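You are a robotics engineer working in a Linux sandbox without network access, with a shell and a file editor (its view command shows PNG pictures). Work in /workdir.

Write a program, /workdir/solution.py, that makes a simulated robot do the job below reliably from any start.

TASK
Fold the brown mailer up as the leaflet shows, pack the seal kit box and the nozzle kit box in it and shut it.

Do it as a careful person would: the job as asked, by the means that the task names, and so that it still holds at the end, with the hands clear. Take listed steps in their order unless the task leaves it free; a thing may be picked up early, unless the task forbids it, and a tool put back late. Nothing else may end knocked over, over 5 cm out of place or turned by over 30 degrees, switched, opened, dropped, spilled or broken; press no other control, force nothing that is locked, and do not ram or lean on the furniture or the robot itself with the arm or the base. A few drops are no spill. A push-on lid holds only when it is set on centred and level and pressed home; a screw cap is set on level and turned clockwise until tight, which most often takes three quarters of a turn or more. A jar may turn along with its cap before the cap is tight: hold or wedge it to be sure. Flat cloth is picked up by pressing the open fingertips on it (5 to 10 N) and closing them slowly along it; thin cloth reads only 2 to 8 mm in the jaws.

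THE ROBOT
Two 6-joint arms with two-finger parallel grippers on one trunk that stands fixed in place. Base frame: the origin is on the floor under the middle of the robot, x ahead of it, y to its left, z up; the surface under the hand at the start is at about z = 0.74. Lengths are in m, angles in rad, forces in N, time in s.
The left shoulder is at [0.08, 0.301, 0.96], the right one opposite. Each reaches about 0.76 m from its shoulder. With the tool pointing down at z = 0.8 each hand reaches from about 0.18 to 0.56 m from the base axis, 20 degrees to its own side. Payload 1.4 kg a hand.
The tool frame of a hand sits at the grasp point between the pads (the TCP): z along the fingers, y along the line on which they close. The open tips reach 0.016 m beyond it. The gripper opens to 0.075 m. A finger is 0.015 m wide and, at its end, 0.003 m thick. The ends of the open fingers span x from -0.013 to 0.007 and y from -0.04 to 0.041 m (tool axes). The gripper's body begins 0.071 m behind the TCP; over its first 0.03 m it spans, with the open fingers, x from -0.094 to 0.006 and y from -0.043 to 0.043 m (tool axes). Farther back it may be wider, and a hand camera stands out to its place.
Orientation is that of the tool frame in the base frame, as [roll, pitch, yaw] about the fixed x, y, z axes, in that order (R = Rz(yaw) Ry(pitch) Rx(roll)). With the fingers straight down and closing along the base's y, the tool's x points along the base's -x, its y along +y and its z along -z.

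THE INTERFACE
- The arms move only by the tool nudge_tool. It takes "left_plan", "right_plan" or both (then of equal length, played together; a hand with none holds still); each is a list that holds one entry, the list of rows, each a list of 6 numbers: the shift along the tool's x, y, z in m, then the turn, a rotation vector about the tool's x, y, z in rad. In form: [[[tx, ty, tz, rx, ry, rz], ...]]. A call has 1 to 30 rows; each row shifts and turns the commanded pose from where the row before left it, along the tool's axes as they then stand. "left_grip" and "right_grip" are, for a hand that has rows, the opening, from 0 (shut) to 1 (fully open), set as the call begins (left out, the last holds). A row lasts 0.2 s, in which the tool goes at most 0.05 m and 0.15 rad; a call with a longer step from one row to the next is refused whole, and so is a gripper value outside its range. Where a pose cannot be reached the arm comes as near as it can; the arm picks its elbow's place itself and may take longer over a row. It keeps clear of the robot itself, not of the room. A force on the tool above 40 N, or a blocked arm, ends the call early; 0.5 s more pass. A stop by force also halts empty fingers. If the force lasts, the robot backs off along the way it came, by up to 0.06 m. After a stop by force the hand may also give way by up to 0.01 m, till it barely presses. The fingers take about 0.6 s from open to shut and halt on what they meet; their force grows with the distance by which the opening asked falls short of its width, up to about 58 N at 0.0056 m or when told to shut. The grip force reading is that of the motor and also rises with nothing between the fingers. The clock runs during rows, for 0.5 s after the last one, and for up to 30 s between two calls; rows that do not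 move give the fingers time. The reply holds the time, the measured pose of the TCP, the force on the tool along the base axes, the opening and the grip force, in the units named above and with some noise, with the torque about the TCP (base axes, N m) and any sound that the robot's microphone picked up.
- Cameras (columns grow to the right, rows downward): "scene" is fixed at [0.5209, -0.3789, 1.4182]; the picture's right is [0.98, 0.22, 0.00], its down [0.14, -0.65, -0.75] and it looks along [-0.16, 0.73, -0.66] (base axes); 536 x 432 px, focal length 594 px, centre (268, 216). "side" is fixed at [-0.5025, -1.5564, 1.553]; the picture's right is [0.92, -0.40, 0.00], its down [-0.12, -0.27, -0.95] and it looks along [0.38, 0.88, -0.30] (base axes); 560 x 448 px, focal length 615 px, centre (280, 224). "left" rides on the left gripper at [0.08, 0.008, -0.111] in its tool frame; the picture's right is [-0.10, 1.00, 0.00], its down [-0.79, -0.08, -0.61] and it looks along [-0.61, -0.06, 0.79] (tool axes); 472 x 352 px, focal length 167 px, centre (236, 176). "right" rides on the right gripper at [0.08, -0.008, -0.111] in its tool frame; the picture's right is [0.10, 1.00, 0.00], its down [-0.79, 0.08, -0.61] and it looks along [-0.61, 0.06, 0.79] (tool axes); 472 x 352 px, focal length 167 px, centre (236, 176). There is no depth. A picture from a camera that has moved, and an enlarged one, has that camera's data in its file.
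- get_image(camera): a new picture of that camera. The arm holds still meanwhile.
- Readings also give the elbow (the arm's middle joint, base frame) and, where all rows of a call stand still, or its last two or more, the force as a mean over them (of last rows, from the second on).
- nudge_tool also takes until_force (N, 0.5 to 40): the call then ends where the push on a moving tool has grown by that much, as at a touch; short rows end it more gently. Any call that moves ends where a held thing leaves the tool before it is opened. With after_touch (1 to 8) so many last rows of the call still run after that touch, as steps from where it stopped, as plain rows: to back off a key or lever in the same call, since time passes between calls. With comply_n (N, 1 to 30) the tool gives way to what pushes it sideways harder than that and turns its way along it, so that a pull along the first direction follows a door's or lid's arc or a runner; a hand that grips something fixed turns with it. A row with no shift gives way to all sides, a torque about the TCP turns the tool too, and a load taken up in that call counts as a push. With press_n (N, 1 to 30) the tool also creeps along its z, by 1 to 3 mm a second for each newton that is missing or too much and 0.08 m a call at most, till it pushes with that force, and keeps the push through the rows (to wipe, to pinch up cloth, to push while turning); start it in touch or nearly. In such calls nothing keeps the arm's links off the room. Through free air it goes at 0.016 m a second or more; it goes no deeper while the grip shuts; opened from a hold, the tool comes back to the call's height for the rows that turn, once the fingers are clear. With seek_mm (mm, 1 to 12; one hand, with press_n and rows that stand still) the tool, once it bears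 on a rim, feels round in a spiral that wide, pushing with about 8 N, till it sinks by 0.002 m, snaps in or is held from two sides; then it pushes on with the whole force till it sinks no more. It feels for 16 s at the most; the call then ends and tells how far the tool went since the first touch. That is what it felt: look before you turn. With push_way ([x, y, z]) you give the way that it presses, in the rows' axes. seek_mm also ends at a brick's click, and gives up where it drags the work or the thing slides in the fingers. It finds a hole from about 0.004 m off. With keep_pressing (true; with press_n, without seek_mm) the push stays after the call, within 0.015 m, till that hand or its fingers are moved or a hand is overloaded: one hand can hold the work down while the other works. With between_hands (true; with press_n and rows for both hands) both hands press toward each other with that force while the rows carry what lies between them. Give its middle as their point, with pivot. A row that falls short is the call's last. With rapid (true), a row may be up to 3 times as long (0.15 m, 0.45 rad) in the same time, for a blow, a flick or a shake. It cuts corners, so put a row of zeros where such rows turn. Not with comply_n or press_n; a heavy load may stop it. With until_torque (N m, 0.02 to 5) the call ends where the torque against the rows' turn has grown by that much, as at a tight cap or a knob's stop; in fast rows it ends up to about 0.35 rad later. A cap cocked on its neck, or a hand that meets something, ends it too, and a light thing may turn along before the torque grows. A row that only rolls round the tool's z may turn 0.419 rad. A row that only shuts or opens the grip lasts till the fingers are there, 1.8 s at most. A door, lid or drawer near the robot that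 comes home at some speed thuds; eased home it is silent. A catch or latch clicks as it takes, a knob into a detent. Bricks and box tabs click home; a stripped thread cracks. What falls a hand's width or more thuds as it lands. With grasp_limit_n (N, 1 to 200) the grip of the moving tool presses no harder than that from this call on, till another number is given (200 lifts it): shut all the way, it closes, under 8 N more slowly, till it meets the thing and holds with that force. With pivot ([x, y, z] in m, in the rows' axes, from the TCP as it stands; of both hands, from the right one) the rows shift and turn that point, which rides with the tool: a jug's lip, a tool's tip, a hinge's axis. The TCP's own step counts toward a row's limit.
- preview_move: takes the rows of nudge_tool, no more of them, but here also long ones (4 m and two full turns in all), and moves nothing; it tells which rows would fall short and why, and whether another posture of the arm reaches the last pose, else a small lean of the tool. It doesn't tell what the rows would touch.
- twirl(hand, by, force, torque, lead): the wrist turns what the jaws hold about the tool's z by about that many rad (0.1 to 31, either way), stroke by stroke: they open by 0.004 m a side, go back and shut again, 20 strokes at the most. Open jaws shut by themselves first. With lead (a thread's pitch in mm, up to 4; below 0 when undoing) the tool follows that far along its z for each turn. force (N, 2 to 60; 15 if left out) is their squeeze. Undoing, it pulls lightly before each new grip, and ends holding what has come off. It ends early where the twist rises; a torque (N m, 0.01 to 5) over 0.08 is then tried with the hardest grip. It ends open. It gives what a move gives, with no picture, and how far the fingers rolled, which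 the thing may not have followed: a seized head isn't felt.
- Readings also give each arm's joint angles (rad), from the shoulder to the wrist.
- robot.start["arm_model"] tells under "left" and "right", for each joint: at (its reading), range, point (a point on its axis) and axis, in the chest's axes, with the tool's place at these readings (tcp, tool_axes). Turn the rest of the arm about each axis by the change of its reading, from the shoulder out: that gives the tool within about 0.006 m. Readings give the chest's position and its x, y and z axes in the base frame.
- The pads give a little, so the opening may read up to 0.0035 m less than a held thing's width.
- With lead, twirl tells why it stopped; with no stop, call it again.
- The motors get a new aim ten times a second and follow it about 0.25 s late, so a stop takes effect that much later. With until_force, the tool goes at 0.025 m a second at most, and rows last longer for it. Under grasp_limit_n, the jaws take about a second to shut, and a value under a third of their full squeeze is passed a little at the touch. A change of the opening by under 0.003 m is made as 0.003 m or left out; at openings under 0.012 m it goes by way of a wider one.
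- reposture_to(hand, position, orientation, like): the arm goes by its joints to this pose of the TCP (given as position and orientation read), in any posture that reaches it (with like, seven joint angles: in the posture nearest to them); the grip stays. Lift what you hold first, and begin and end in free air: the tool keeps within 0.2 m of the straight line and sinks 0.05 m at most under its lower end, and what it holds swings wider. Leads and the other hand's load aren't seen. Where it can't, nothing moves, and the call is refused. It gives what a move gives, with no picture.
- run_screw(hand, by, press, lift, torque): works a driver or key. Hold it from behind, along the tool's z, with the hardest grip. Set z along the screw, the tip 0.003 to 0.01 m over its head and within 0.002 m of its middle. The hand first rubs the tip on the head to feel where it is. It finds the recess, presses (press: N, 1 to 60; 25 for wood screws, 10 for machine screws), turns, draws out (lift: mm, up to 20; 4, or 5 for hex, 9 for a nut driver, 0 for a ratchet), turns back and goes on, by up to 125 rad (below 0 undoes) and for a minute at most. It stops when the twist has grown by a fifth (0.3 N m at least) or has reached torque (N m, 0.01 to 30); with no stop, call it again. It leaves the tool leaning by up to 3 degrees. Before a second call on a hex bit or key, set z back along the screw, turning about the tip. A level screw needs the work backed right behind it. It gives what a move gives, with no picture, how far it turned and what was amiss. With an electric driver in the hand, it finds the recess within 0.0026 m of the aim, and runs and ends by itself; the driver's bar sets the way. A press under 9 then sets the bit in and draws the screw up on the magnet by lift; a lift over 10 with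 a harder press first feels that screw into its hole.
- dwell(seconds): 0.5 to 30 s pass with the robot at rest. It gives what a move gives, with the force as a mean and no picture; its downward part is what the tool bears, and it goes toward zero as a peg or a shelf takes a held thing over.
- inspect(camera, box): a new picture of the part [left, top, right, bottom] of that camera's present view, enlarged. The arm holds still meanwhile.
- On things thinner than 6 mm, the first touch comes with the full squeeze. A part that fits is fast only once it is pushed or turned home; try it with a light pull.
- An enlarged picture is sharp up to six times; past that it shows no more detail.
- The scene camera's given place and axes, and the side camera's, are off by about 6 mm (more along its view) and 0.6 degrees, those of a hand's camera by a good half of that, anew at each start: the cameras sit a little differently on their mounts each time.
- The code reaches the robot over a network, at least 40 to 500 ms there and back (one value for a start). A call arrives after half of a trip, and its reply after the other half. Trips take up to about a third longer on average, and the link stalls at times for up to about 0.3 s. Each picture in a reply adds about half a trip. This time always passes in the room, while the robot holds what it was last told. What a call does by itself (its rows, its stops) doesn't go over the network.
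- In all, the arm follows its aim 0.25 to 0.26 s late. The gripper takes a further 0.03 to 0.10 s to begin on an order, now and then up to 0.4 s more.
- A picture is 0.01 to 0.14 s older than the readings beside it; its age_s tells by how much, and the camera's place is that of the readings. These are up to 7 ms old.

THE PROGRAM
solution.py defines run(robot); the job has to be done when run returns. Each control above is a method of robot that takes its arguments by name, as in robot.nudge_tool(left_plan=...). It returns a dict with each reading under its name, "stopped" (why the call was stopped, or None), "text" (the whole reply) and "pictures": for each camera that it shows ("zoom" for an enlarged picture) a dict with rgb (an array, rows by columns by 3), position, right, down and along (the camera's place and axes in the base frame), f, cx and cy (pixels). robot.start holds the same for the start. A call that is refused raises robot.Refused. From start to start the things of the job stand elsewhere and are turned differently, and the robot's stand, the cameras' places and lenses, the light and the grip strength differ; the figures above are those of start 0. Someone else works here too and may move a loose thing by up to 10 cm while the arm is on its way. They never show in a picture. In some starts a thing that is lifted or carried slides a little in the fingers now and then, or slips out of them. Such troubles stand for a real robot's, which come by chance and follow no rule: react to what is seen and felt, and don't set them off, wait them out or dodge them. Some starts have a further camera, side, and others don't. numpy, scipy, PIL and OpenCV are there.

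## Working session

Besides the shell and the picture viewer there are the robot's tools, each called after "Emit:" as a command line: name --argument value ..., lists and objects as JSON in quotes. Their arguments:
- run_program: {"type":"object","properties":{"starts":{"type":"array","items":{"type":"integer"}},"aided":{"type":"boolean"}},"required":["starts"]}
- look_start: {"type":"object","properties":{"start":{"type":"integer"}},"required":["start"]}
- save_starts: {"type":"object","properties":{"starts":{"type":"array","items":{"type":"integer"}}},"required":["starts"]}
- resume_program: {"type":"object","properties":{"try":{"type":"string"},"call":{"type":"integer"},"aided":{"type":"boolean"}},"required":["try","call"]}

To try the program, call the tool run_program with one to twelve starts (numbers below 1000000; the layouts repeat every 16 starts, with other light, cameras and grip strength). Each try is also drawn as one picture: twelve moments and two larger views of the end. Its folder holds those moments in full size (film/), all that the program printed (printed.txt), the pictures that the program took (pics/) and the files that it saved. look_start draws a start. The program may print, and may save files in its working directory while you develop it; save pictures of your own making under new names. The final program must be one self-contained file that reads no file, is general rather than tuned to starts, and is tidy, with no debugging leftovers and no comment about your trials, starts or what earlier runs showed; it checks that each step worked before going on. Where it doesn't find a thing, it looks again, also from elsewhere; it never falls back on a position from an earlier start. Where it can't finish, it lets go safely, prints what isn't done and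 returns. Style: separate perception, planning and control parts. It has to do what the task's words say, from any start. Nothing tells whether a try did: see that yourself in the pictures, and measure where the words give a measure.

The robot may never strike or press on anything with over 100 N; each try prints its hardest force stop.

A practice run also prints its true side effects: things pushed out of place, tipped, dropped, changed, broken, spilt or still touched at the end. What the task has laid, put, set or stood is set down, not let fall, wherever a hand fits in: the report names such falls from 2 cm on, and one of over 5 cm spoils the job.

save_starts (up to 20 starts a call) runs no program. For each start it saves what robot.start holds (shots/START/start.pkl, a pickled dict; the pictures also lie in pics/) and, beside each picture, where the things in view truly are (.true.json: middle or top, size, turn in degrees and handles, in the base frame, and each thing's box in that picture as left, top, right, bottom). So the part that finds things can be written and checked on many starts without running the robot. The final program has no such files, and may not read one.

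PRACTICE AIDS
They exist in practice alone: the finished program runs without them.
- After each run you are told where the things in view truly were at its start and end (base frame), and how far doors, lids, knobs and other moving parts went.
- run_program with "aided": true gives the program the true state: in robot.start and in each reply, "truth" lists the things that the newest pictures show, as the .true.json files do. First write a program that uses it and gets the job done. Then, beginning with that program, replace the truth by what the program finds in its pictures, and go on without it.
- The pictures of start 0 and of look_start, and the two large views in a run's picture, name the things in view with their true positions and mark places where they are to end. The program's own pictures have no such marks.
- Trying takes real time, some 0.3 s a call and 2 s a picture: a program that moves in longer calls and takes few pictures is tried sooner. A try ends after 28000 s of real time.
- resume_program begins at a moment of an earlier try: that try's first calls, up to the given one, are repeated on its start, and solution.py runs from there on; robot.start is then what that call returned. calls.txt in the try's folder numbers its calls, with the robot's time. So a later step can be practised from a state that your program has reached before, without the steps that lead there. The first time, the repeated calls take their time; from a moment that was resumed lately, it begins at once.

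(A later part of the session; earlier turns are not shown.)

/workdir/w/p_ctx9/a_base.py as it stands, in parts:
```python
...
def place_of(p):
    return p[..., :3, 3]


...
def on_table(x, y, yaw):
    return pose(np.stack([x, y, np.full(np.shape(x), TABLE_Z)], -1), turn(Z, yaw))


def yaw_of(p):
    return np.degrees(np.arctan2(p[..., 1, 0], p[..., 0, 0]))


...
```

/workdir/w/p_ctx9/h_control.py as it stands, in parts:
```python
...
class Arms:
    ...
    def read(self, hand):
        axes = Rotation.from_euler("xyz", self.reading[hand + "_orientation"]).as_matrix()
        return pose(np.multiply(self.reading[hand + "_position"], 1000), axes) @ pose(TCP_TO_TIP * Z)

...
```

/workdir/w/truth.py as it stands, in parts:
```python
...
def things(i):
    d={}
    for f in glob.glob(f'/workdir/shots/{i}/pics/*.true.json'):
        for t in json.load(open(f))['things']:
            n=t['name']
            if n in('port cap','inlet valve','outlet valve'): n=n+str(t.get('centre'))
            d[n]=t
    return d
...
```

View /workdir/w/a.png

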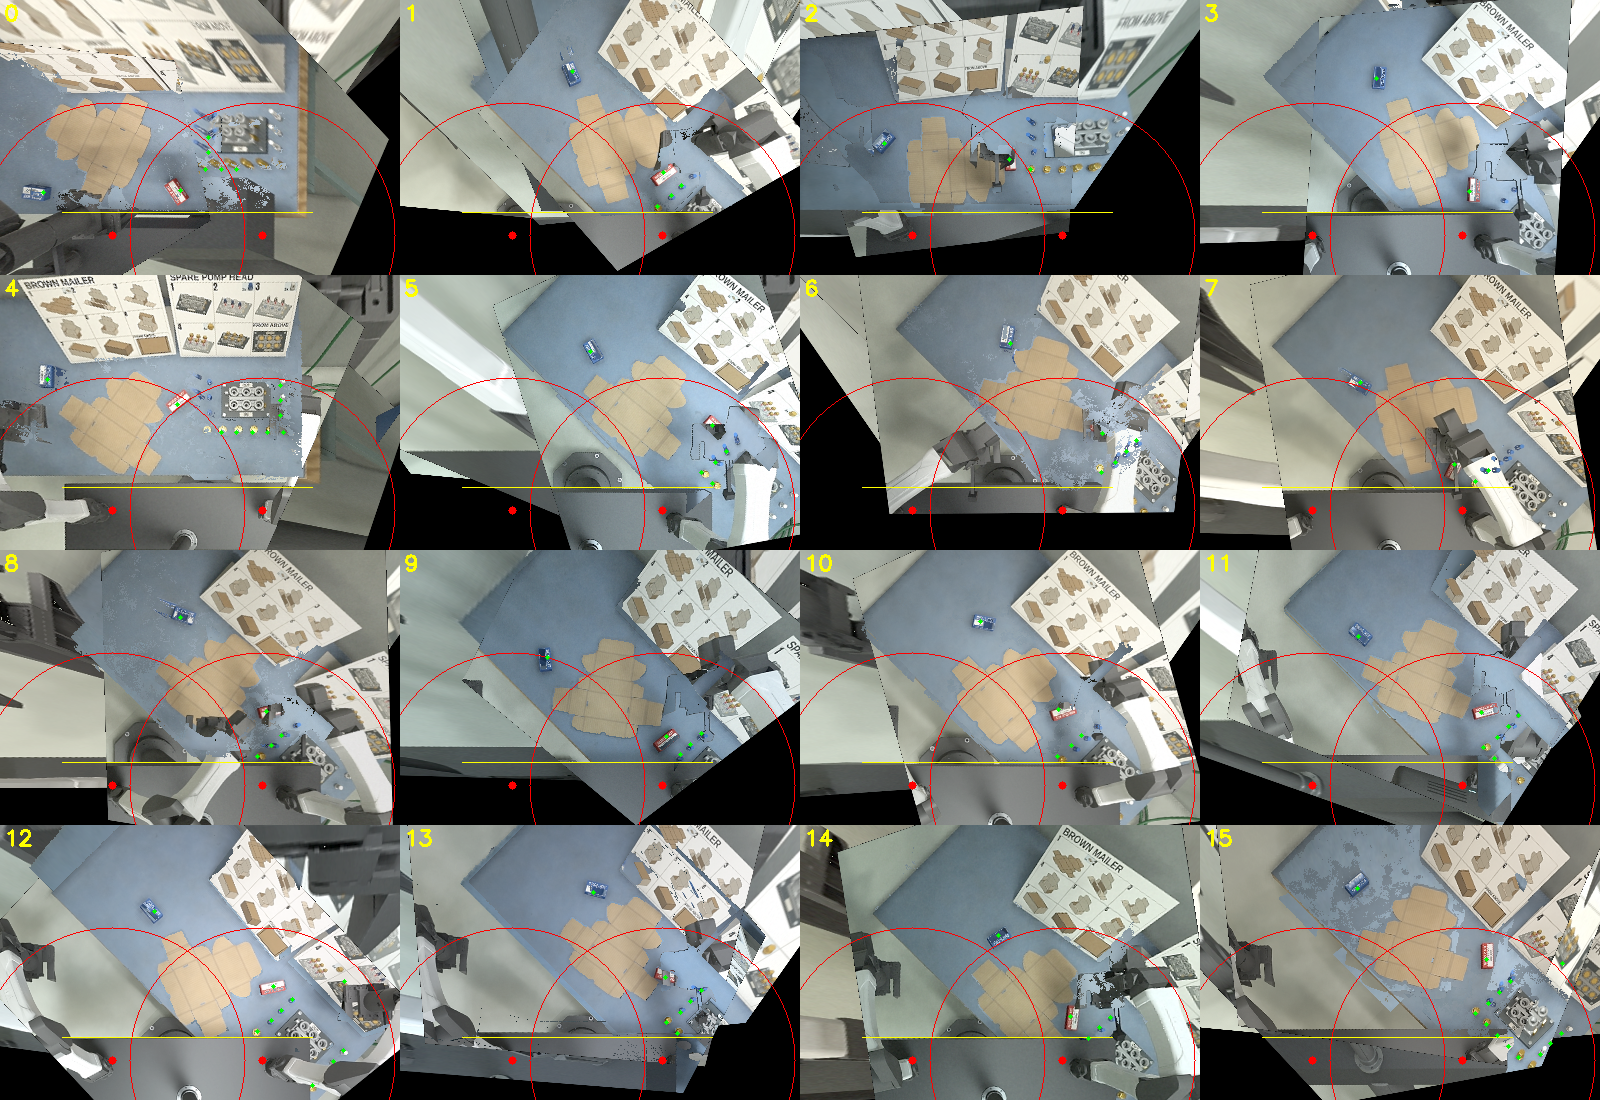

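View /workdir/w/all_scene.png

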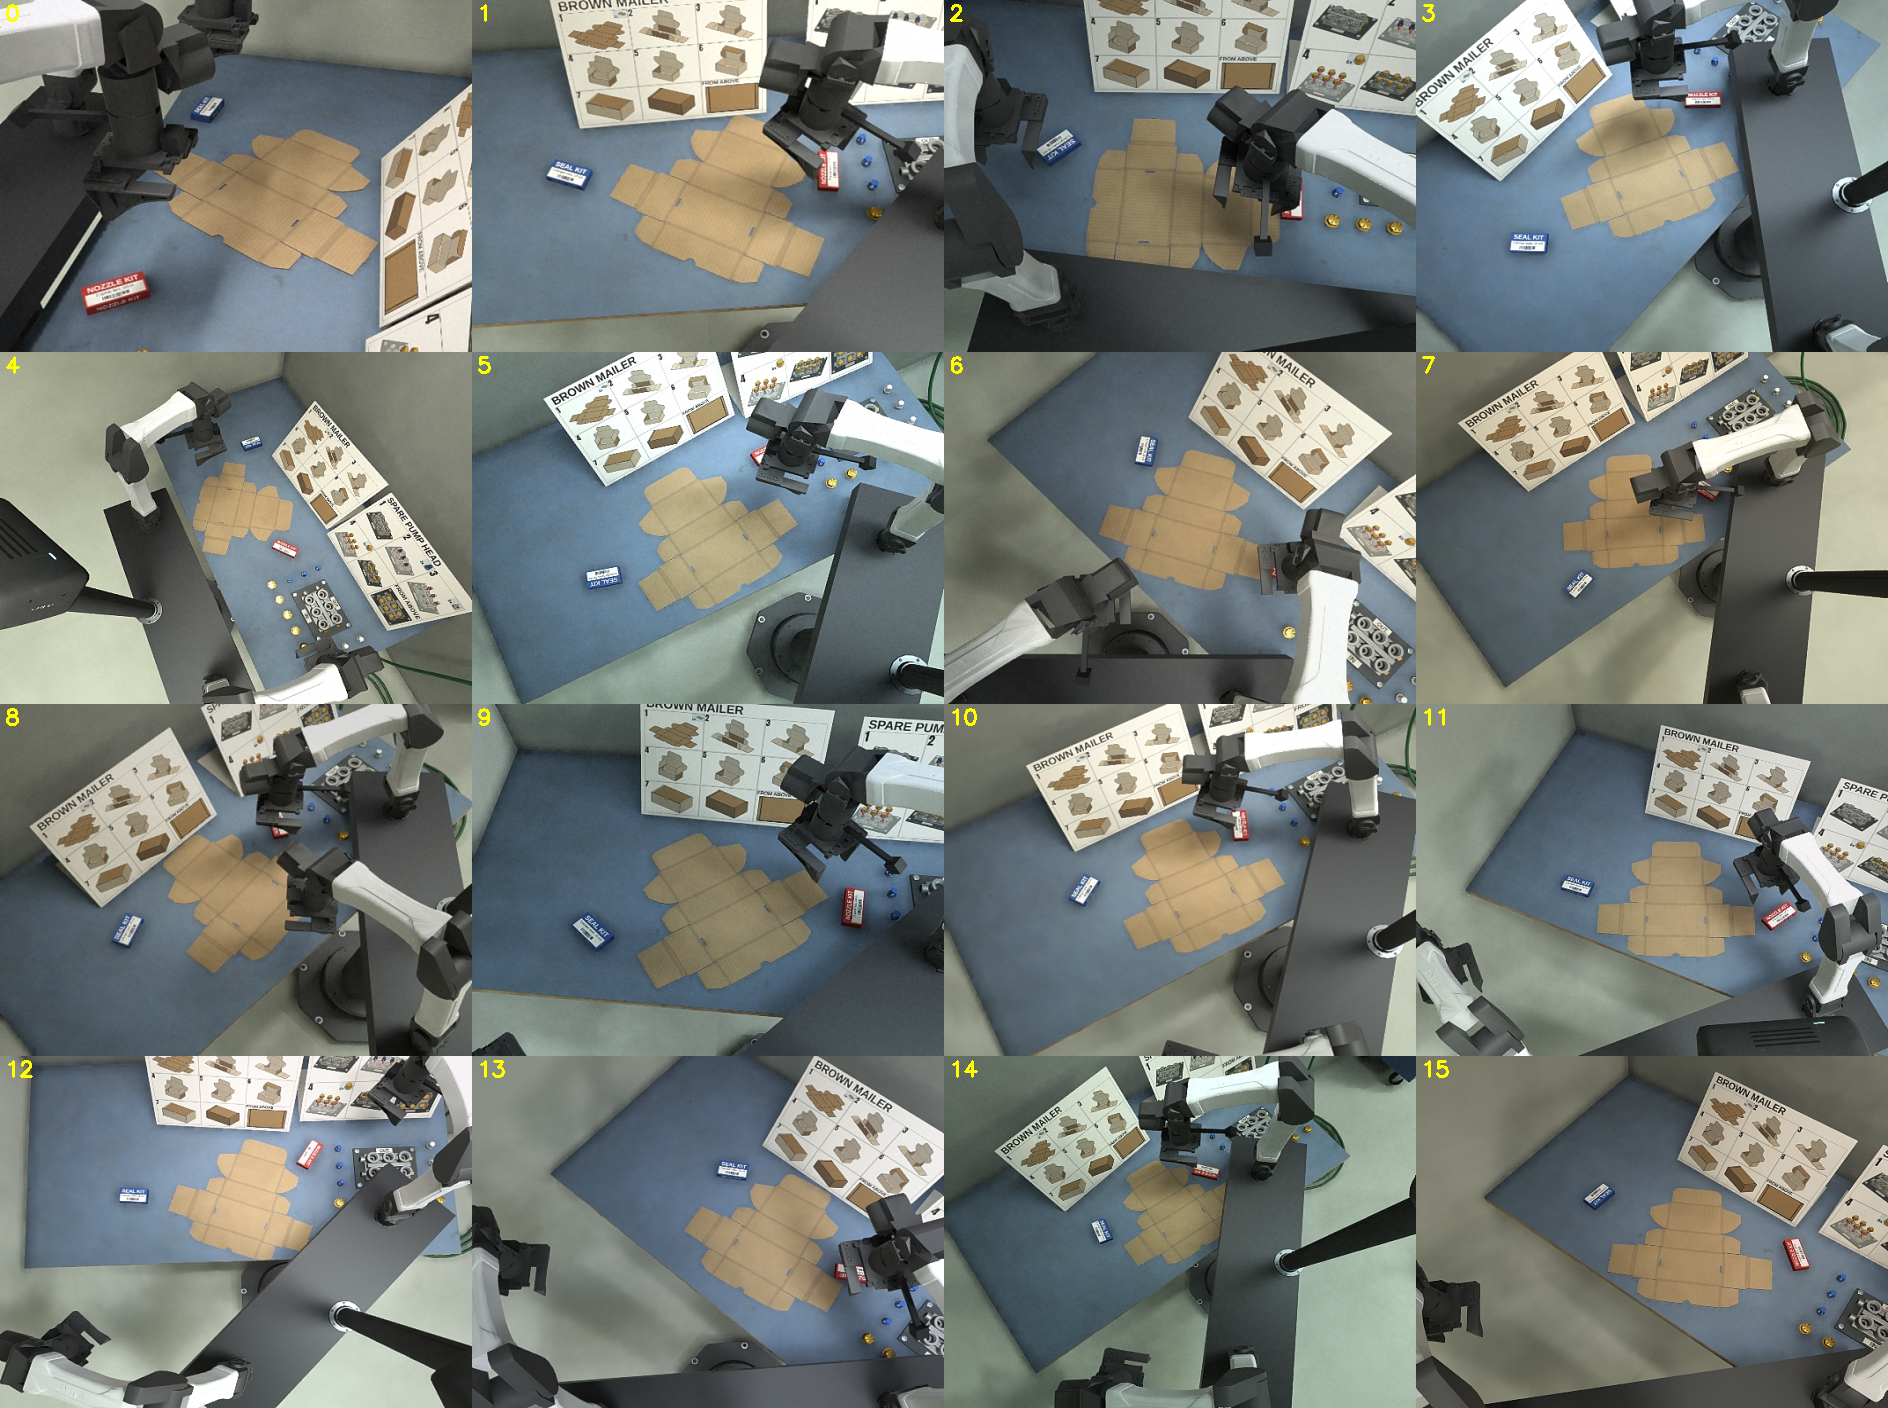

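Emit:
save_starts --starts '[16,17,18,19,20,21,22,23,24,25,26,27,28,29,30,31]'

```text
shots/16: start.pkl, pics/000_scene.true.json, pics/000_right.true.json, pics/000_left.true.json, pics/000_side.true.json
shots/17: start.pkl, pics/000_scene.true.json, pics/000_right.true.json, pics/000_left.true.json, pics/000_side.true.json
shots/18: start.pkl, pics/000_scene.true.json, pics/000_right.true.json, pics/000_left.true.json, pics/000_side.true.json
shots/19: start.pkl, pics/000_scene.true.json, pics/000_right.true.json, pics/000_left.true.json, pics/000_side.true.json
shots/20: start.pkl, pics/000_scene.true.json, pics/000_right.true.json, pics/000_left.true.json, pics/000_side.true.json
shots/21: start.pkl, pics/000_scene.true.json, pics/000_right.true.json, pics/000_left.true.json, pics/000_side.true.json
shots/22: start.pkl, pics/000_scene.true.json, pics/000_right.true.json, pics/000_left.true.json, pics/000_side.true.json
shots/23: start.pkl, pics/000_scene.true.json, pics/000_right.true.json, pics/000_left.true.json, pics/000_side.true.json
shots/24: start.pkl, pics/000_scene.true.json, pics/000_right.true.json, pics/000_left.true.json, pics/000_side.true.json
shots/25: start.pkl, pics/000_scene.true.json, pics/000_right.true.json, pics/000_left.true.json, pics/000_side.true.json
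shots/26: start.pkl, pics/000_scene.true.json, pics/000_right.true.json, pics/000_left.true.json, pics/000_side.true.json
shots/27: start.pkl, pics/000_scene.true.json, pics/000_right.true.json, pics/000_left.true.json, pics/000_side.true.json
shots/28: start.pkl, pics/000_scene.true.json, pics/000_right.true.json, pics/000_left.true.json, pics/000_side.true.json
shots/29: start.pkl, pics/000_scene.true.json, pics/000_right.true.json, pics/000_left.true.json, pics/000_side.true.json
shots/30: start.pkl, pics/000_scene.true.json, pics/000_right.true.json, pics/000_left.true.json, pics/000_side.true.json
shots/31: start.pkl, pics/000_scene.true.json, pics/000_right.true.json, pics/000_left.true.json, pics/000_side.true.json
```

```bash
cd /workdir && cat w/truth.py
```

```text
import json,glob,pickle,numpy as np
def things(i):
    d={}
    for f in glob.glob(f'/workdir/shots/{i}/pics/*.true.json'):
        for t in json.load(open(f))['things']:
            n=t['name']
            if n in('port cap','inlet valve','outlet valve'): n=n+str(t.get('centre'))
            d[n]=t
    return d
if __name__=='__main__':
    for i in range(16):
        d=things(i)
        m=d['brown mailer'];s=d.get('seal kit box');n=d.get('nozzle kit box')
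        print(i,'mailer',m['centre'],m['size'],m['yaw'],'inside',d['brown mailer inside']['size'],d['brown mailer inside']['top'],'| seal',s and (s['centre'],s['size'],s['yaw']),'| noz',n and (n['centre'],n['size'],n['yaw']))
    d=things(5)
    for k,v in d.items(): print(v)
```

```bash
cd /workdir && cat > w/t9.py <<'E'
import sys,pickle,numpy as np,cv2
sys.path.insert(0,'w'); import truth
np.set_printoptions(precision=2,suppress=True,linewidth=200)
for i in range(16):
    for k in(i,i+16):
        d=truth.things(k); s=pickle.load(open(f'shots/{k}/start.pkl','rb')); m=d['brown mailer']; p=s['pictures']
        g=lambda n:(d[n]['centre'][:2],d[n]['yaw']) if n in d else None
        print(k,m['centre'],m['yaw'],g('seal kit box'),g('nozzle kit box'),'sc',np.array(p['scene']['position']),p['scene']['rgb'].shape[:2],round(p['scene']['f']),'hf',round(p['left']['f']),p['left']['rgb'].shape[:2],'side' in p,np.array(s['left_position']),np.array(s['right_position']))
ims=[]
for k in range(16,32):
    s=pickle.load(open(f'shots/{k}/start.pkl','rb')); ims.append(cv2.resize(s['pictures']['scene']['rgb'],(400,310)))
cv2.imwrite('w/a.png',np.vstack([np.hstack(ims[i:i+4]) for i in range(0,16,4)])[...,::-1])
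E
python3 w/t9.py
```

```text
0 [0.406, 0.284, 0.741] -25.0 ([0.231, 0.576], 82.0) ([0.239, 0.028], 35.0) sc [ 0.52 -0.38  1.42] (432, 536) 594 hf 167 (352, 472) True [0.29 0.31 1.03] [0.27 0.04 0.97]
16 [0.406, 0.284, 0.741] -25.0 ([0.231, 0.576], 82.0) ([0.239, 0.028], 35.0) sc [0.08 0.02 2.09] (432, 536) 594 hf 167 (352, 472) True [0.27 0.38 0.95] [0.27 0.01 0.95]
1 [0.417, -0.062, 0.741] -164.0 ([0.714, 0.062], -158.0) ([0.309, -0.303], -53.0) sc [0.16 0.24 1.72] (432, 536) 594 hf 167 (352, 472) True [0.29 0.42 0.98] [ 0.28 -0.18  1.02]
17 [0.417, -0.062, 0.741] -164.0 ([0.714, 0.062], -158.0) ([0.309, -0.303], -53.0) sc [0.27 0.11 1.81] (432, 536) 465 hf 167 (352, 472) True [0.36 0.47 0.95] [ 0.32 -0.23  0.99]
2 [0.31, 0.203, 0.741] -176.0 ([0.425, 0.413], 139.0) ([0.364, -0.089], 3.0) sc [0.02 0.1  1.67] (432, 536) 540 hf 167 (352, 472) True [0.28 0.41 0.99] [ 0.27 -0.    0.95]
18 [0.31, 0.203, 0.741] -176.0 ([0.425, 0.413], 139.0) ([0.364, -0.089], 3.0) sc [0.39 0.35 1.72] (432, 536) 436 hf 167 (352, 472) True [0.31 0.45 0.95] [0.27 0.03 0.95]
3 [0.388, -0.091, 0.741] -163.0 ([0.685, 0.045], 174.0) ([0.235, -0.327], 177.0) sc [0.41 0.2  1.78] (432, 536) 498 hf 167 (352, 472) True [0.3  0.4  0.99] [ 0.32 -0.24  1.02]
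19 [0.388, -0.091, 0.741] -163.0 ([0.685, 0.045], 174.0) ([0.235, -0.327], 177.0) sc [0.33 0.18 1.79] (432, 536) 519 hf 167 (352, 472) True [0.3  0.41 1.  ] [ 0.32 -0.23  0.95]
4 [0.352, 0.315, 0.741] -125.0 ([0.584, 0.561], 178.0) ([0.484, 0.04], -52.0) sc [ 0.2  -0.17  1.85] (432, 536) 339 hf 167 (352, 472) True [0.3  0.42 1.02] [ 0.32 -0.35  0.95]
20 [0.352, 0.315, 0.741] -125.0 ([0.584, 0.561], 178.0) ([0.484, 0.04], -52.0) sc [0.19 0.11 1.89] (432, 536) 439 hf 167 (352, 472) True [0.16 0.55 1.02] [ 0.32 -0.35  0.95]
5 [0.436, -0.169, 0.741] -129.0 ([0.695, -0.013], 29.0) ([0.397, -0.498], -132.0) sc [0.4  0.02 1.85] (432, 536) 489 hf 167 (352, 472) True [0.31 0.37 0.95] [ 0.32 -0.34  1.01]
21 [0.436, -0.169, 0.741] -129.0 ([0.695, -0.013], 29.0) ([0.397, -0.498], -132.0) sc [-0.02 -0.04  1.81] (432, 536) 445 hf 167 (352, 472) True [0.31 0.37 0.95] [ 0.18 -0.53  1.03]
6 [0.46, -0.192, 0.741] -107.0 ([0.728, -0.091], 170.0) ([0.366, -0.459], 64.0) sc [ 0.32 -0.17  1.72] (432, 536) 428 hf 167 (352, 472) True [ 0.27 -0.02  0.95] [ 0.32 -0.4   0.95]
22 [0.46, -0.192, 0.741] -107.0 ([0.728, -0.091], 170.0) ([0.366, -0.459], 64.0) sc [ 0.53 -0.23  1.73] (432, 536) 462 hf 167 (352, 472) True [ 0.27 -0.03  0.95] [ 0.29 -0.37  1.03]
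7 [0.437, -0.087, 0.741] -167.0 ([0.572, 0.108], -121.0) ([0.241, -0.266], -27.0) sc [0.35 0.04 1.82] (432, 536) 398 hf 167 (352, 472) True [0.29 0.42 0.97] [ 0.29 -0.16  0.98]
23 [0.437, -0.087, 0.741] -167.0 ([0.572, 0.108], -121.0) ([0.241, -0.266], -27.0) sc [0.37 0.31 1.76] (432, 536) 464 hf 167 (352, 472) True [0.29 0.42 0.98] [ 0.28 -0.19  1.02]
8 [0.412, -0.061, 0.741] -128.0 ([0.732, 0.028], -110.0) ([0.356, -0.317], -75.0) sc [0.45 0.44 2.  ] (432, 536) 594 hf 167 (352, 472) True [0.27 0.05 0.95] [ 0.33 -0.22  0.95]
24 [0.412, -0.061, 0.741] -128.0 ([0.732, 0.028], -110.0) ([0.356, -0.317], -75.0) sc [0.35 0.27 1.76] (432, 536) 594 hf 167 (352, 472) True [0.29 0.42 0.95] [ 0.36 -0.26  0.95]
9 [0.389, -0.088, 0.741] -99.0 ([0.572, 0.161], -174.0) ([0.255, -0.316], -52.0) sc [0.1  0.23 1.73] (432, 536) 549 hf 167 (352, 472) True [0.29 0.42 0.95] [ 0.31 -0.24  0.95]
25 [0.389, -0.088, 0.741] -99.0 ([0.572, 0.161], -174.0) ([0.255, -0.316], -52.0) sc [0.24 0.02 1.8 ] (432, 536) 440 hf 167 (352, 472) True [0.29 0.42 1.02] [ 0.27 -0.19  1.02]
10 [0.394, -0.023, 0.741] -138.0 ([0.716, 0.03], -102.0) ([0.362, -0.282], 109.0) sc [0.33 0.39 2.08] (432, 536) 594 hf 167 (352, 472) True [0.28 0.44 1.  ] [ 0.38 -0.21  0.95]
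26 [0.394, -0.023, 0.741] -138.0 ([0.716, 0.03], -102.0) ([0.362, -0.282], 109.0) sc [0.5  0.19 1.71] (432, 536) 543 hf 167 (352, 472) True [0.26 0.09 1.  ] [ 0.34 -0.2   0.95]
11 [0.449, -0.105, 0.741] -113.0 ([0.654, 0.118], -130.0) ([0.352, -0.377], -75.0) sc [-0.    0.14  2.13] (432, 536) 594 hf 167 (352, 472) True [0.38 0.46 0.95] [ 0.35 -0.29  0.98]
27 [0.449, -0.105, 0.741] -113.0 ([0.654, 0.118], -130.0) ([0.352, -0.377], -75.0) sc [0.12 0.17 2.12] (432, 536) 594 hf 167 (352, 472) True [0.29 0.41 0.97] [ 0.33 -0.21  0.97]
12 [0.365, -0.034, 0.741] -156.0 ([0.655, 0.134], -140.0) ([0.353, -0.342], 102.0) sc [0.25 0.11 1.86] (432, 536) 415 hf 167 (352, 472) True [0.36 0.48 0.95] [ 0.24 -0.49  1.  ]
28 [0.365, -0.034, 0.741] -156.0 ([0.655, 0.134], -140.0) ([0.353, -0.342], 102.0) sc [0.54 0.28 1.77] (432, 536) 426 hf 167 (352, 472) True [0.36 0.48 0.95] [ 0.29 -0.16  0.99]
13 [0.456, -0.078, 0.741] -127.0 ([0.73, -0.025], -105.0) ([0.389, -0.31], 76.0) sc [0.24 0.08 1.8 ] (432, 536) 466 hf 167 (352, 472) True [0.37 0.46 0.95] [ 0.31 -0.24  1.02]
29 [0.456, -0.078, 0.741] -127.0 ([0.73, -0.025], -105.0) ([0.389, -0.31], 76.0) sc [0.42 0.19 1.67] (432, 536) 570 hf 167 (352, 472) True [0.27 0.03 0.95] [ 0.31 -0.24  1.03]
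14 [0.284, -0.12, 0.741] -137.0 ([0.557, -0.045], 123.0) ([0.236, -0.332], -7.0) sc [0.25 0.17 1.77] (432, 536) 349 hf 167 (352, 472) True [0.31 0.37 0.95] [ 0.27 -0.29  0.95]
30 [0.284, -0.12, 0.741] -137.0 ([0.557, -0.045], 123.0) ([0.236, -0.332], -7.0) sc [0.14 0.01 1.78] (432, 536) 484 hf 167 (352, 472) True [0.31 0.36 0.95] [ 0.33 -0.37  0.99]
15 [0.471, -0.102, 0.741] -106.0 ([0.745, 0.119], 130.0) ([0.462, -0.394], 1.0) sc [0.05 0.07 1.81] (432, 536) 481 hf 167 (352, 472) True [0.29 0.42 0.95] [ 0.27 -0.58  0.95]
31 [0.471, -0.102, 0.741] -106.0 ([0.745, 0.119], 130.0) ([0.462, -0.394], 1.0) sc [0.54 0.33 1.74] (432, 536) 421 hf 167 (352, 472) True [0.29 0.42 0.98] [ 0.34 -0.2   0.95]
```

View /workdir/w/a.png

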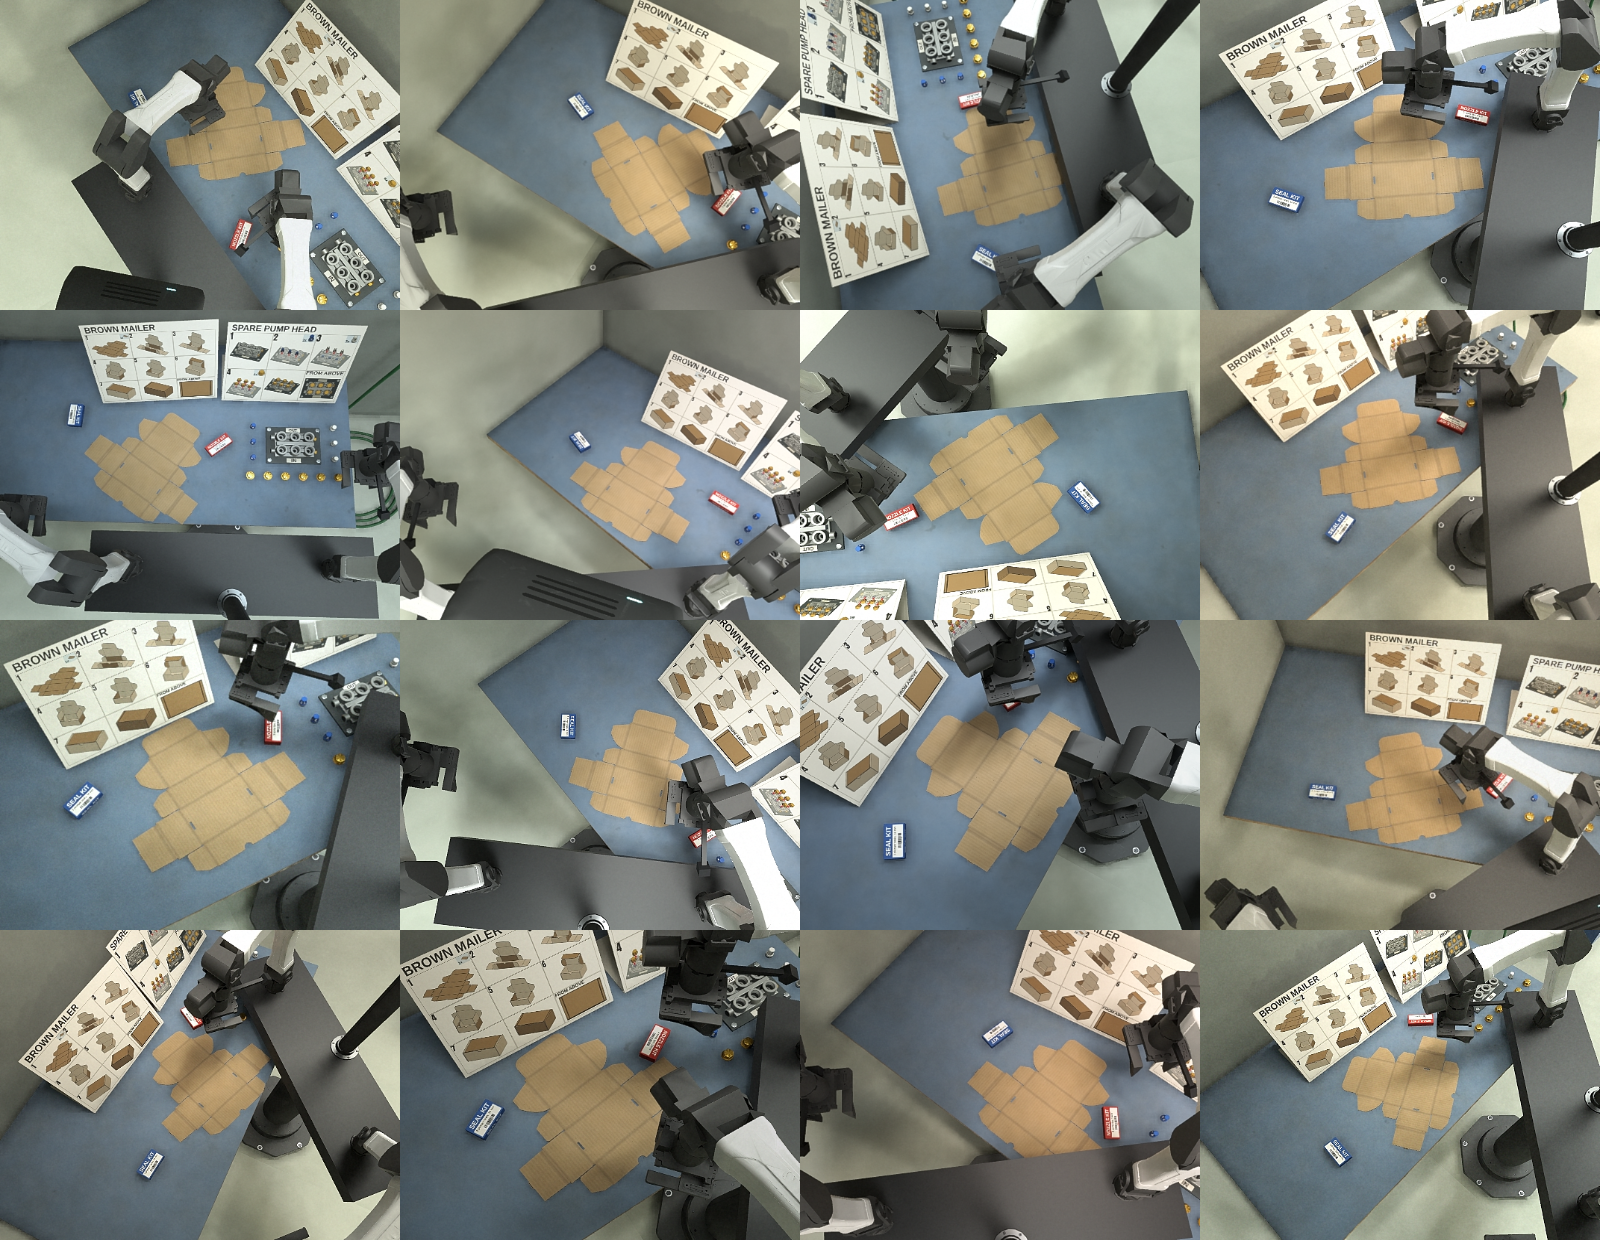

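```bash
cd /workdir && ls runs | tail -12; ls runs/060_start9/pics | head -30; cat runs/060_start9/pics/$(ls runs/060_start9/pics | grep zoom | grep -v true | grep json | head -1); echo; python3 - <<'E'
import glob,cv2,numpy as np,json
fs=sorted(glob.glob('/workdir/runs/060_start9/pics/*.png'))+sorted(glob.glob('/workdir/runs/051_start9/pics/*.png'))
for f in fs[:14]: print(f[-22:],cv2.imread(f).shape)
print(len(fs))
E
cat sh.py; cat lg.sh lg2.sh
```

```text
053_start9
054_start9
055_start9
056_start9
057_start9
058_start9
059_start9
060_start9
061_start9
062_start9
063_start9
064_start9
491_zoom.json
491_zoom.png
505_zoom.json
505_zoom.png
507_scene.json
507_scene.png
508_side.json
508_side.png
509_zoom.json
509_zoom.png
510_zoom.json
510_zoom.png
514_scene.json
514_scene.png
515_side.json
515_side.png
516_zoom.json
516_zoom.png
534_zoom.json
534_zoom.png
536_scene.json
536_scene.png
537_side.json
537_side.png
538_zoom.json
538_zoom.png
539_zoom.json
539_zoom.png
543_scene.json
543_scene.png
{"position": [0.1045, 0.2253, 1.7305], "right": [-0.6403, -0.7682, 0.0], "down": [-0.6794, 0.5663, -0.4666], "along": [0.3584, -0.2987, -0.8845], "f": 1827.7, "cx": 316.3, "cy": 92.8, "age_s": 0.083}
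art9/pics/491_zoom.png (432, 536, 3)
art9/pics/505_zoom.png (448, 560, 3)
rt9/pics/507_scene.png (432, 536, 3)
art9/pics/508_side.png (448, 560, 3)
art9/pics/509_zoom.png (432, 536, 3)
art9/pics/510_zoom.png (448, 560, 3)
rt9/pics/514_scene.png (432, 536, 3)
art9/pics/515_side.png (448, 560, 3)
art9/pics/516_zoom.png (432, 536, 3)
art9/pics/534_zoom.png (448, 560, 3)
rt9/pics/536_scene.png (432, 536, 3)
art9/pics/537_side.png (448, 560, 3)
art9/pics/538_zoom.png (432, 536, 3)
art9/pics/539_zoom.png (448, 560, 3)
128
#!/usr/bin/env python3
import sys,glob,cv2,numpy as np
d=sorted(glob.glob('/workdir/runs/*'))[-1]; print(d)
try: print(open(d+'/log.txt').read()[-9000:])
except Exception as e: print(e)
f=sorted(glob.glob(d+'/s[0-9]*.png')); n=int(sys.argv[1]) if len(sys.argv)>1 else 4
if len(sys.argv)>2: f=eval('f['+sys.argv[2]+']')
if f:
    ims=[cv2.imread(x) for x in f]; ims+=[ims[0]*0]*(-len(ims)%n)
    im=np.vstack([np.hstack(ims[i:i+n]) for i in range(0,len(ims),n)]); k=min(1,1500/max(im.shape[:2]))
    cv2.imwrite('/workdir/w/a.png',cv2.resize((255*(im/255.)**.8).astype('u1'),None,fx=k,fy=k,interpolation=cv2.INTER_AREA))
#!/bin/bash
d=$(ls -d /workdir/runs/* | tail -1); echo $d; grep -v "options" $d/log.txt | sed -E 's/ (L|R) \[[^]]*\] err\[[^]]*\] F\[[^]]*\] w[0-9.]*//g' | awk '/^\[/{printf "%s",$0; next}{print}' | sed -E 's/ +/ /g' | cut -c1-${1:-170}
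#!/bin/bash
d=$(ls -d /workdir/runs/* | tail -1); echo $d; grep -v "options" $d/log.txt | awk '/^\[/{printf "%s",$0; next}{print}' | sed -E 's/ (front|back|lfe|lbe|rfe|rbe|lo|lt|li|ro|rt|ri)=[0-9]+//g; s/ +/ /g' | cut -c1-${1:-230}
```

```bash
cd /workdir && cat > w/lib2.py <<'E'
import glob,pickle,sys,json,time
exec(compile(''.join(open(f).read() for f in sorted(glob.glob('/workdir/p/[a-z]_*.py'))),'p_all','exec'))
sys.path.insert(0,'/workdir/w'); import truth
np.set_printoptions(precision=2,suppress=True,linewidth=200,legacy='1.25')
def log(*a): print(*a)
def start(k): return pickle.load(open(f'/workdir/shots/{k}/start.pkl','rb'))
def true_pose(k,n='brown mailer'):
    t=truth.things(k%16).get(n) or truth.things(k%16+16)[n]; return on_table(t['centre'][0]*1000,t['centre'][1]*1000,t['yaw'])
def xyw(M): return np.r_[place_of(M)[:2],yaw_of(M)]
def montage(ims,n,name='a',size=1600,bgr=False):
    ims=[np.ascontiguousarray(i if bgr else i[...,::-1]).astype('u1') for i in ims]; h,w=ims[0].shape[:2]; ims=[cv2.resize(i,(w,h)) for i in ims]; ims+=[ims[0]*0]*(-len(ims)%n)
    im=np.vstack([np.hstack(ims[i:i+n]) for i in range(0,len(ims),n)]); k=min(1,size/max(im.shape[:2]))
    cv2.imwrite(f'/workdir/w/{name}.png',cv2.resize(im,None,fx=k,fy=k,interpolation=cv2.INTER_AREA))
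E
cat > w/t10.py <<'E'
exec(open('/workdir/w/lib2.py').read())
for k in range(0,32,2):
    s=start(k); M=true_pose(k); out=[]
    for c in('scene','left','right'):
        p=s['pictures'][c]; l=np.log(cv2.GaussianBlur(p['rgb'].astype('f4'),(0,0),1)+8); w=l[...,0]-l[...,2]; g=l[...,1]-(l[...,0]+l[...,2])/2
        card=(w>.3)&(abs(g)<.2); tab=w<-.15; white=(l.min(2)>5.2)
        f=lambda m:(f'{np.median(w[m]):.2f}/{np.median(g[m]):.2f}' if m.sum()>300 else '   -    ')
        out.append(f'{c[0]}: C {f(card)} T {f(tab)} [{np.percentile(w[tab],2) if tab.any() else 0:.2f}] W {f(white)}')
    print(k,' | '.join(out))
E
python3 w/t10.py
```

```text
0 s: C 0.46/0.06 T -0.23/0.01 [-0.27] W 0.08/0.01 | l: C 0.48/0.06 T -0.19/0.01 [-0.30] W 0.09/0.01 | r: C 0.48/0.07 T -0.20/0.01 [-0.24] W 0.07/0.02
2 s: C 0.38/0.08 T -0.33/0.03 [-0.37] W 0.01/0.03 | l: C 0.42/0.07 T -0.26/0.03 [-0.31] W 0.07/0.01 | r: C 0.32/0.09 T -0.36/0.04 [-0.42] W -0.03/0.04
4 s: C 0.46/0.08 T -0.21/0.03 [-0.25] W 0.09/0.06 | l: C 0.47/0.07 T -0.18/0.03 [-0.21] W 0.07/0.02 | r: C 0.46/0.07 T -0.20/0.03 [-0.59] W 0.08/0.03
6 s: C 0.47/0.08 T -0.21/0.02 [-0.26] W 0.08/0.03 | l: C 0.44/0.06 T -0.21/0.01 [-0.25] W 0.02/0.01 | r: C 0.47/0.06 T -0.20/0.01 [-0.26] W 0.06/0.01
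8 s: C 0.46/0.07 T -0.22/0.03 [-0.26] W 0.07/0.02 | l: C 0.48/0.07 T -0.19/0.03 [-0.30] W 0.11/0.04 | r: C 0.43/0.08 T -0.25/0.03 [-0.30] W 0.05/0.03
10 s: C 0.44/0.07 T -0.23/0.03 [-0.27] W 0.07/0.03 | l: C 0.45/0.07 T -0.23/0.03 [-0.27] W 0.10/0.04 | r: C 0.40/0.08 T -0.27/0.02 [-0.32] W 0.04/0.03
12 s: C 0.38/0.05 T -0.27/0.00 [-0.32] W 0.02/0.03 | l: C 0.37/0.06 T -0.28/0.02 [-0.33] W 0.03/0.01 | r: C 0.32/0.07 T -0.33/0.02 [-0.39] W -0.01/0.02
14 s: C 0.39/0.11 T -0.31/0.06 [-0.48] W 0.02/0.07 | l: C 0.51/0.09 T -0.19/0.04 [-0.24] W    -     | r: C 0.49/0.10 T -0.21/0.04 [-0.26] W 0.06/0.03
16 s: C 0.45/0.09 T -0.22/0.05 [-0.26] W 0.08/0.05 | l: C 0.54/0.07 T -0.21/0.00 [-0.78] W 0.12/0.02 | r: C 0.42/0.09 T -0.25/0.04 [-0.29] W 0.03/0.03
18 s: C 0.42/0.08 T -0.26/0.03 [-0.30] W 0.03/0.04 | l: C 0.42/0.08 T -0.25/0.03 [-0.29] W 0.01/0.01 | r: C 0.45/0.07 T -0.22/0.02 [-0.27] W 0.07/0.02
20 s: C 0.36/0.08 T -0.32/0.03 [-0.36] W -0.00/0.03 | l: C 0.37/0.08 T -0.27/0.04 [-0.32] W -0.00/0.02 | r: C 0.49/0.06 T -0.18/0.02 [-0.59] W 0.13/0.02
22 s: C 0.45/0.09 T -0.22/0.05 [-0.27] W 0.07/0.04 | l: C 0.52/0.09 T -0.16/0.04 [-0.20] W 0.15/0.03 | r: C 0.45/0.11 T -0.24/0.05 [-0.28] W 0.08/0.05
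24 s: C 0.39/0.09 T -0.28/0.04 [-0.33] W 0.05/0.04 | l: C 0.45/0.09 T -0.23/0.05 [-0.27] W 0.08/0.09 | r: C 0.46/0.09 T -0.22/0.03 [-0.26] W 0.10/0.03
26 s: C 0.39/0.06 T -0.28/0.02 [-0.33] W 0.04/0.02 | l: C 0.37/0.06 T -0.26/0.01 [-0.39] W 0.03/0.06 | r: C 0.44/0.05 T -0.24/0.00 [-0.31] W 0.08/0.01
28 s: C 0.50/0.08 T -0.18/0.03 [-0.22] W 0.12/0.03 | l: C 0.43/0.08 T -0.26/0.03 [-0.29] W 0.07/0.07 | r: C 0.55/0.07 T -0.16/0.01 [-0.66] W 0.17/0.02
30 s: C 0.52/0.05 T -0.17/0.00 [-0.21] W 0.17/0.01 | l: C 0.42/0.07 T -0.26/0.02 [-0.31] W 0.08/0.03 | r: C 0.49/0.08 T -0.20/0.02 [-0.27] W 0.11/0.03
```

```bash
cd /workdir && python3 - <<'E'
exec(open('/workdir/w/lib2.py').read())
montage([start(k)['pictures'][h]['rgb'] for k,h in((16,'left'),(16,'right'),(22,'left'),(22,'right'),(26,'left'),(26,'right'))],3)
E
```

```text
(no output)
```

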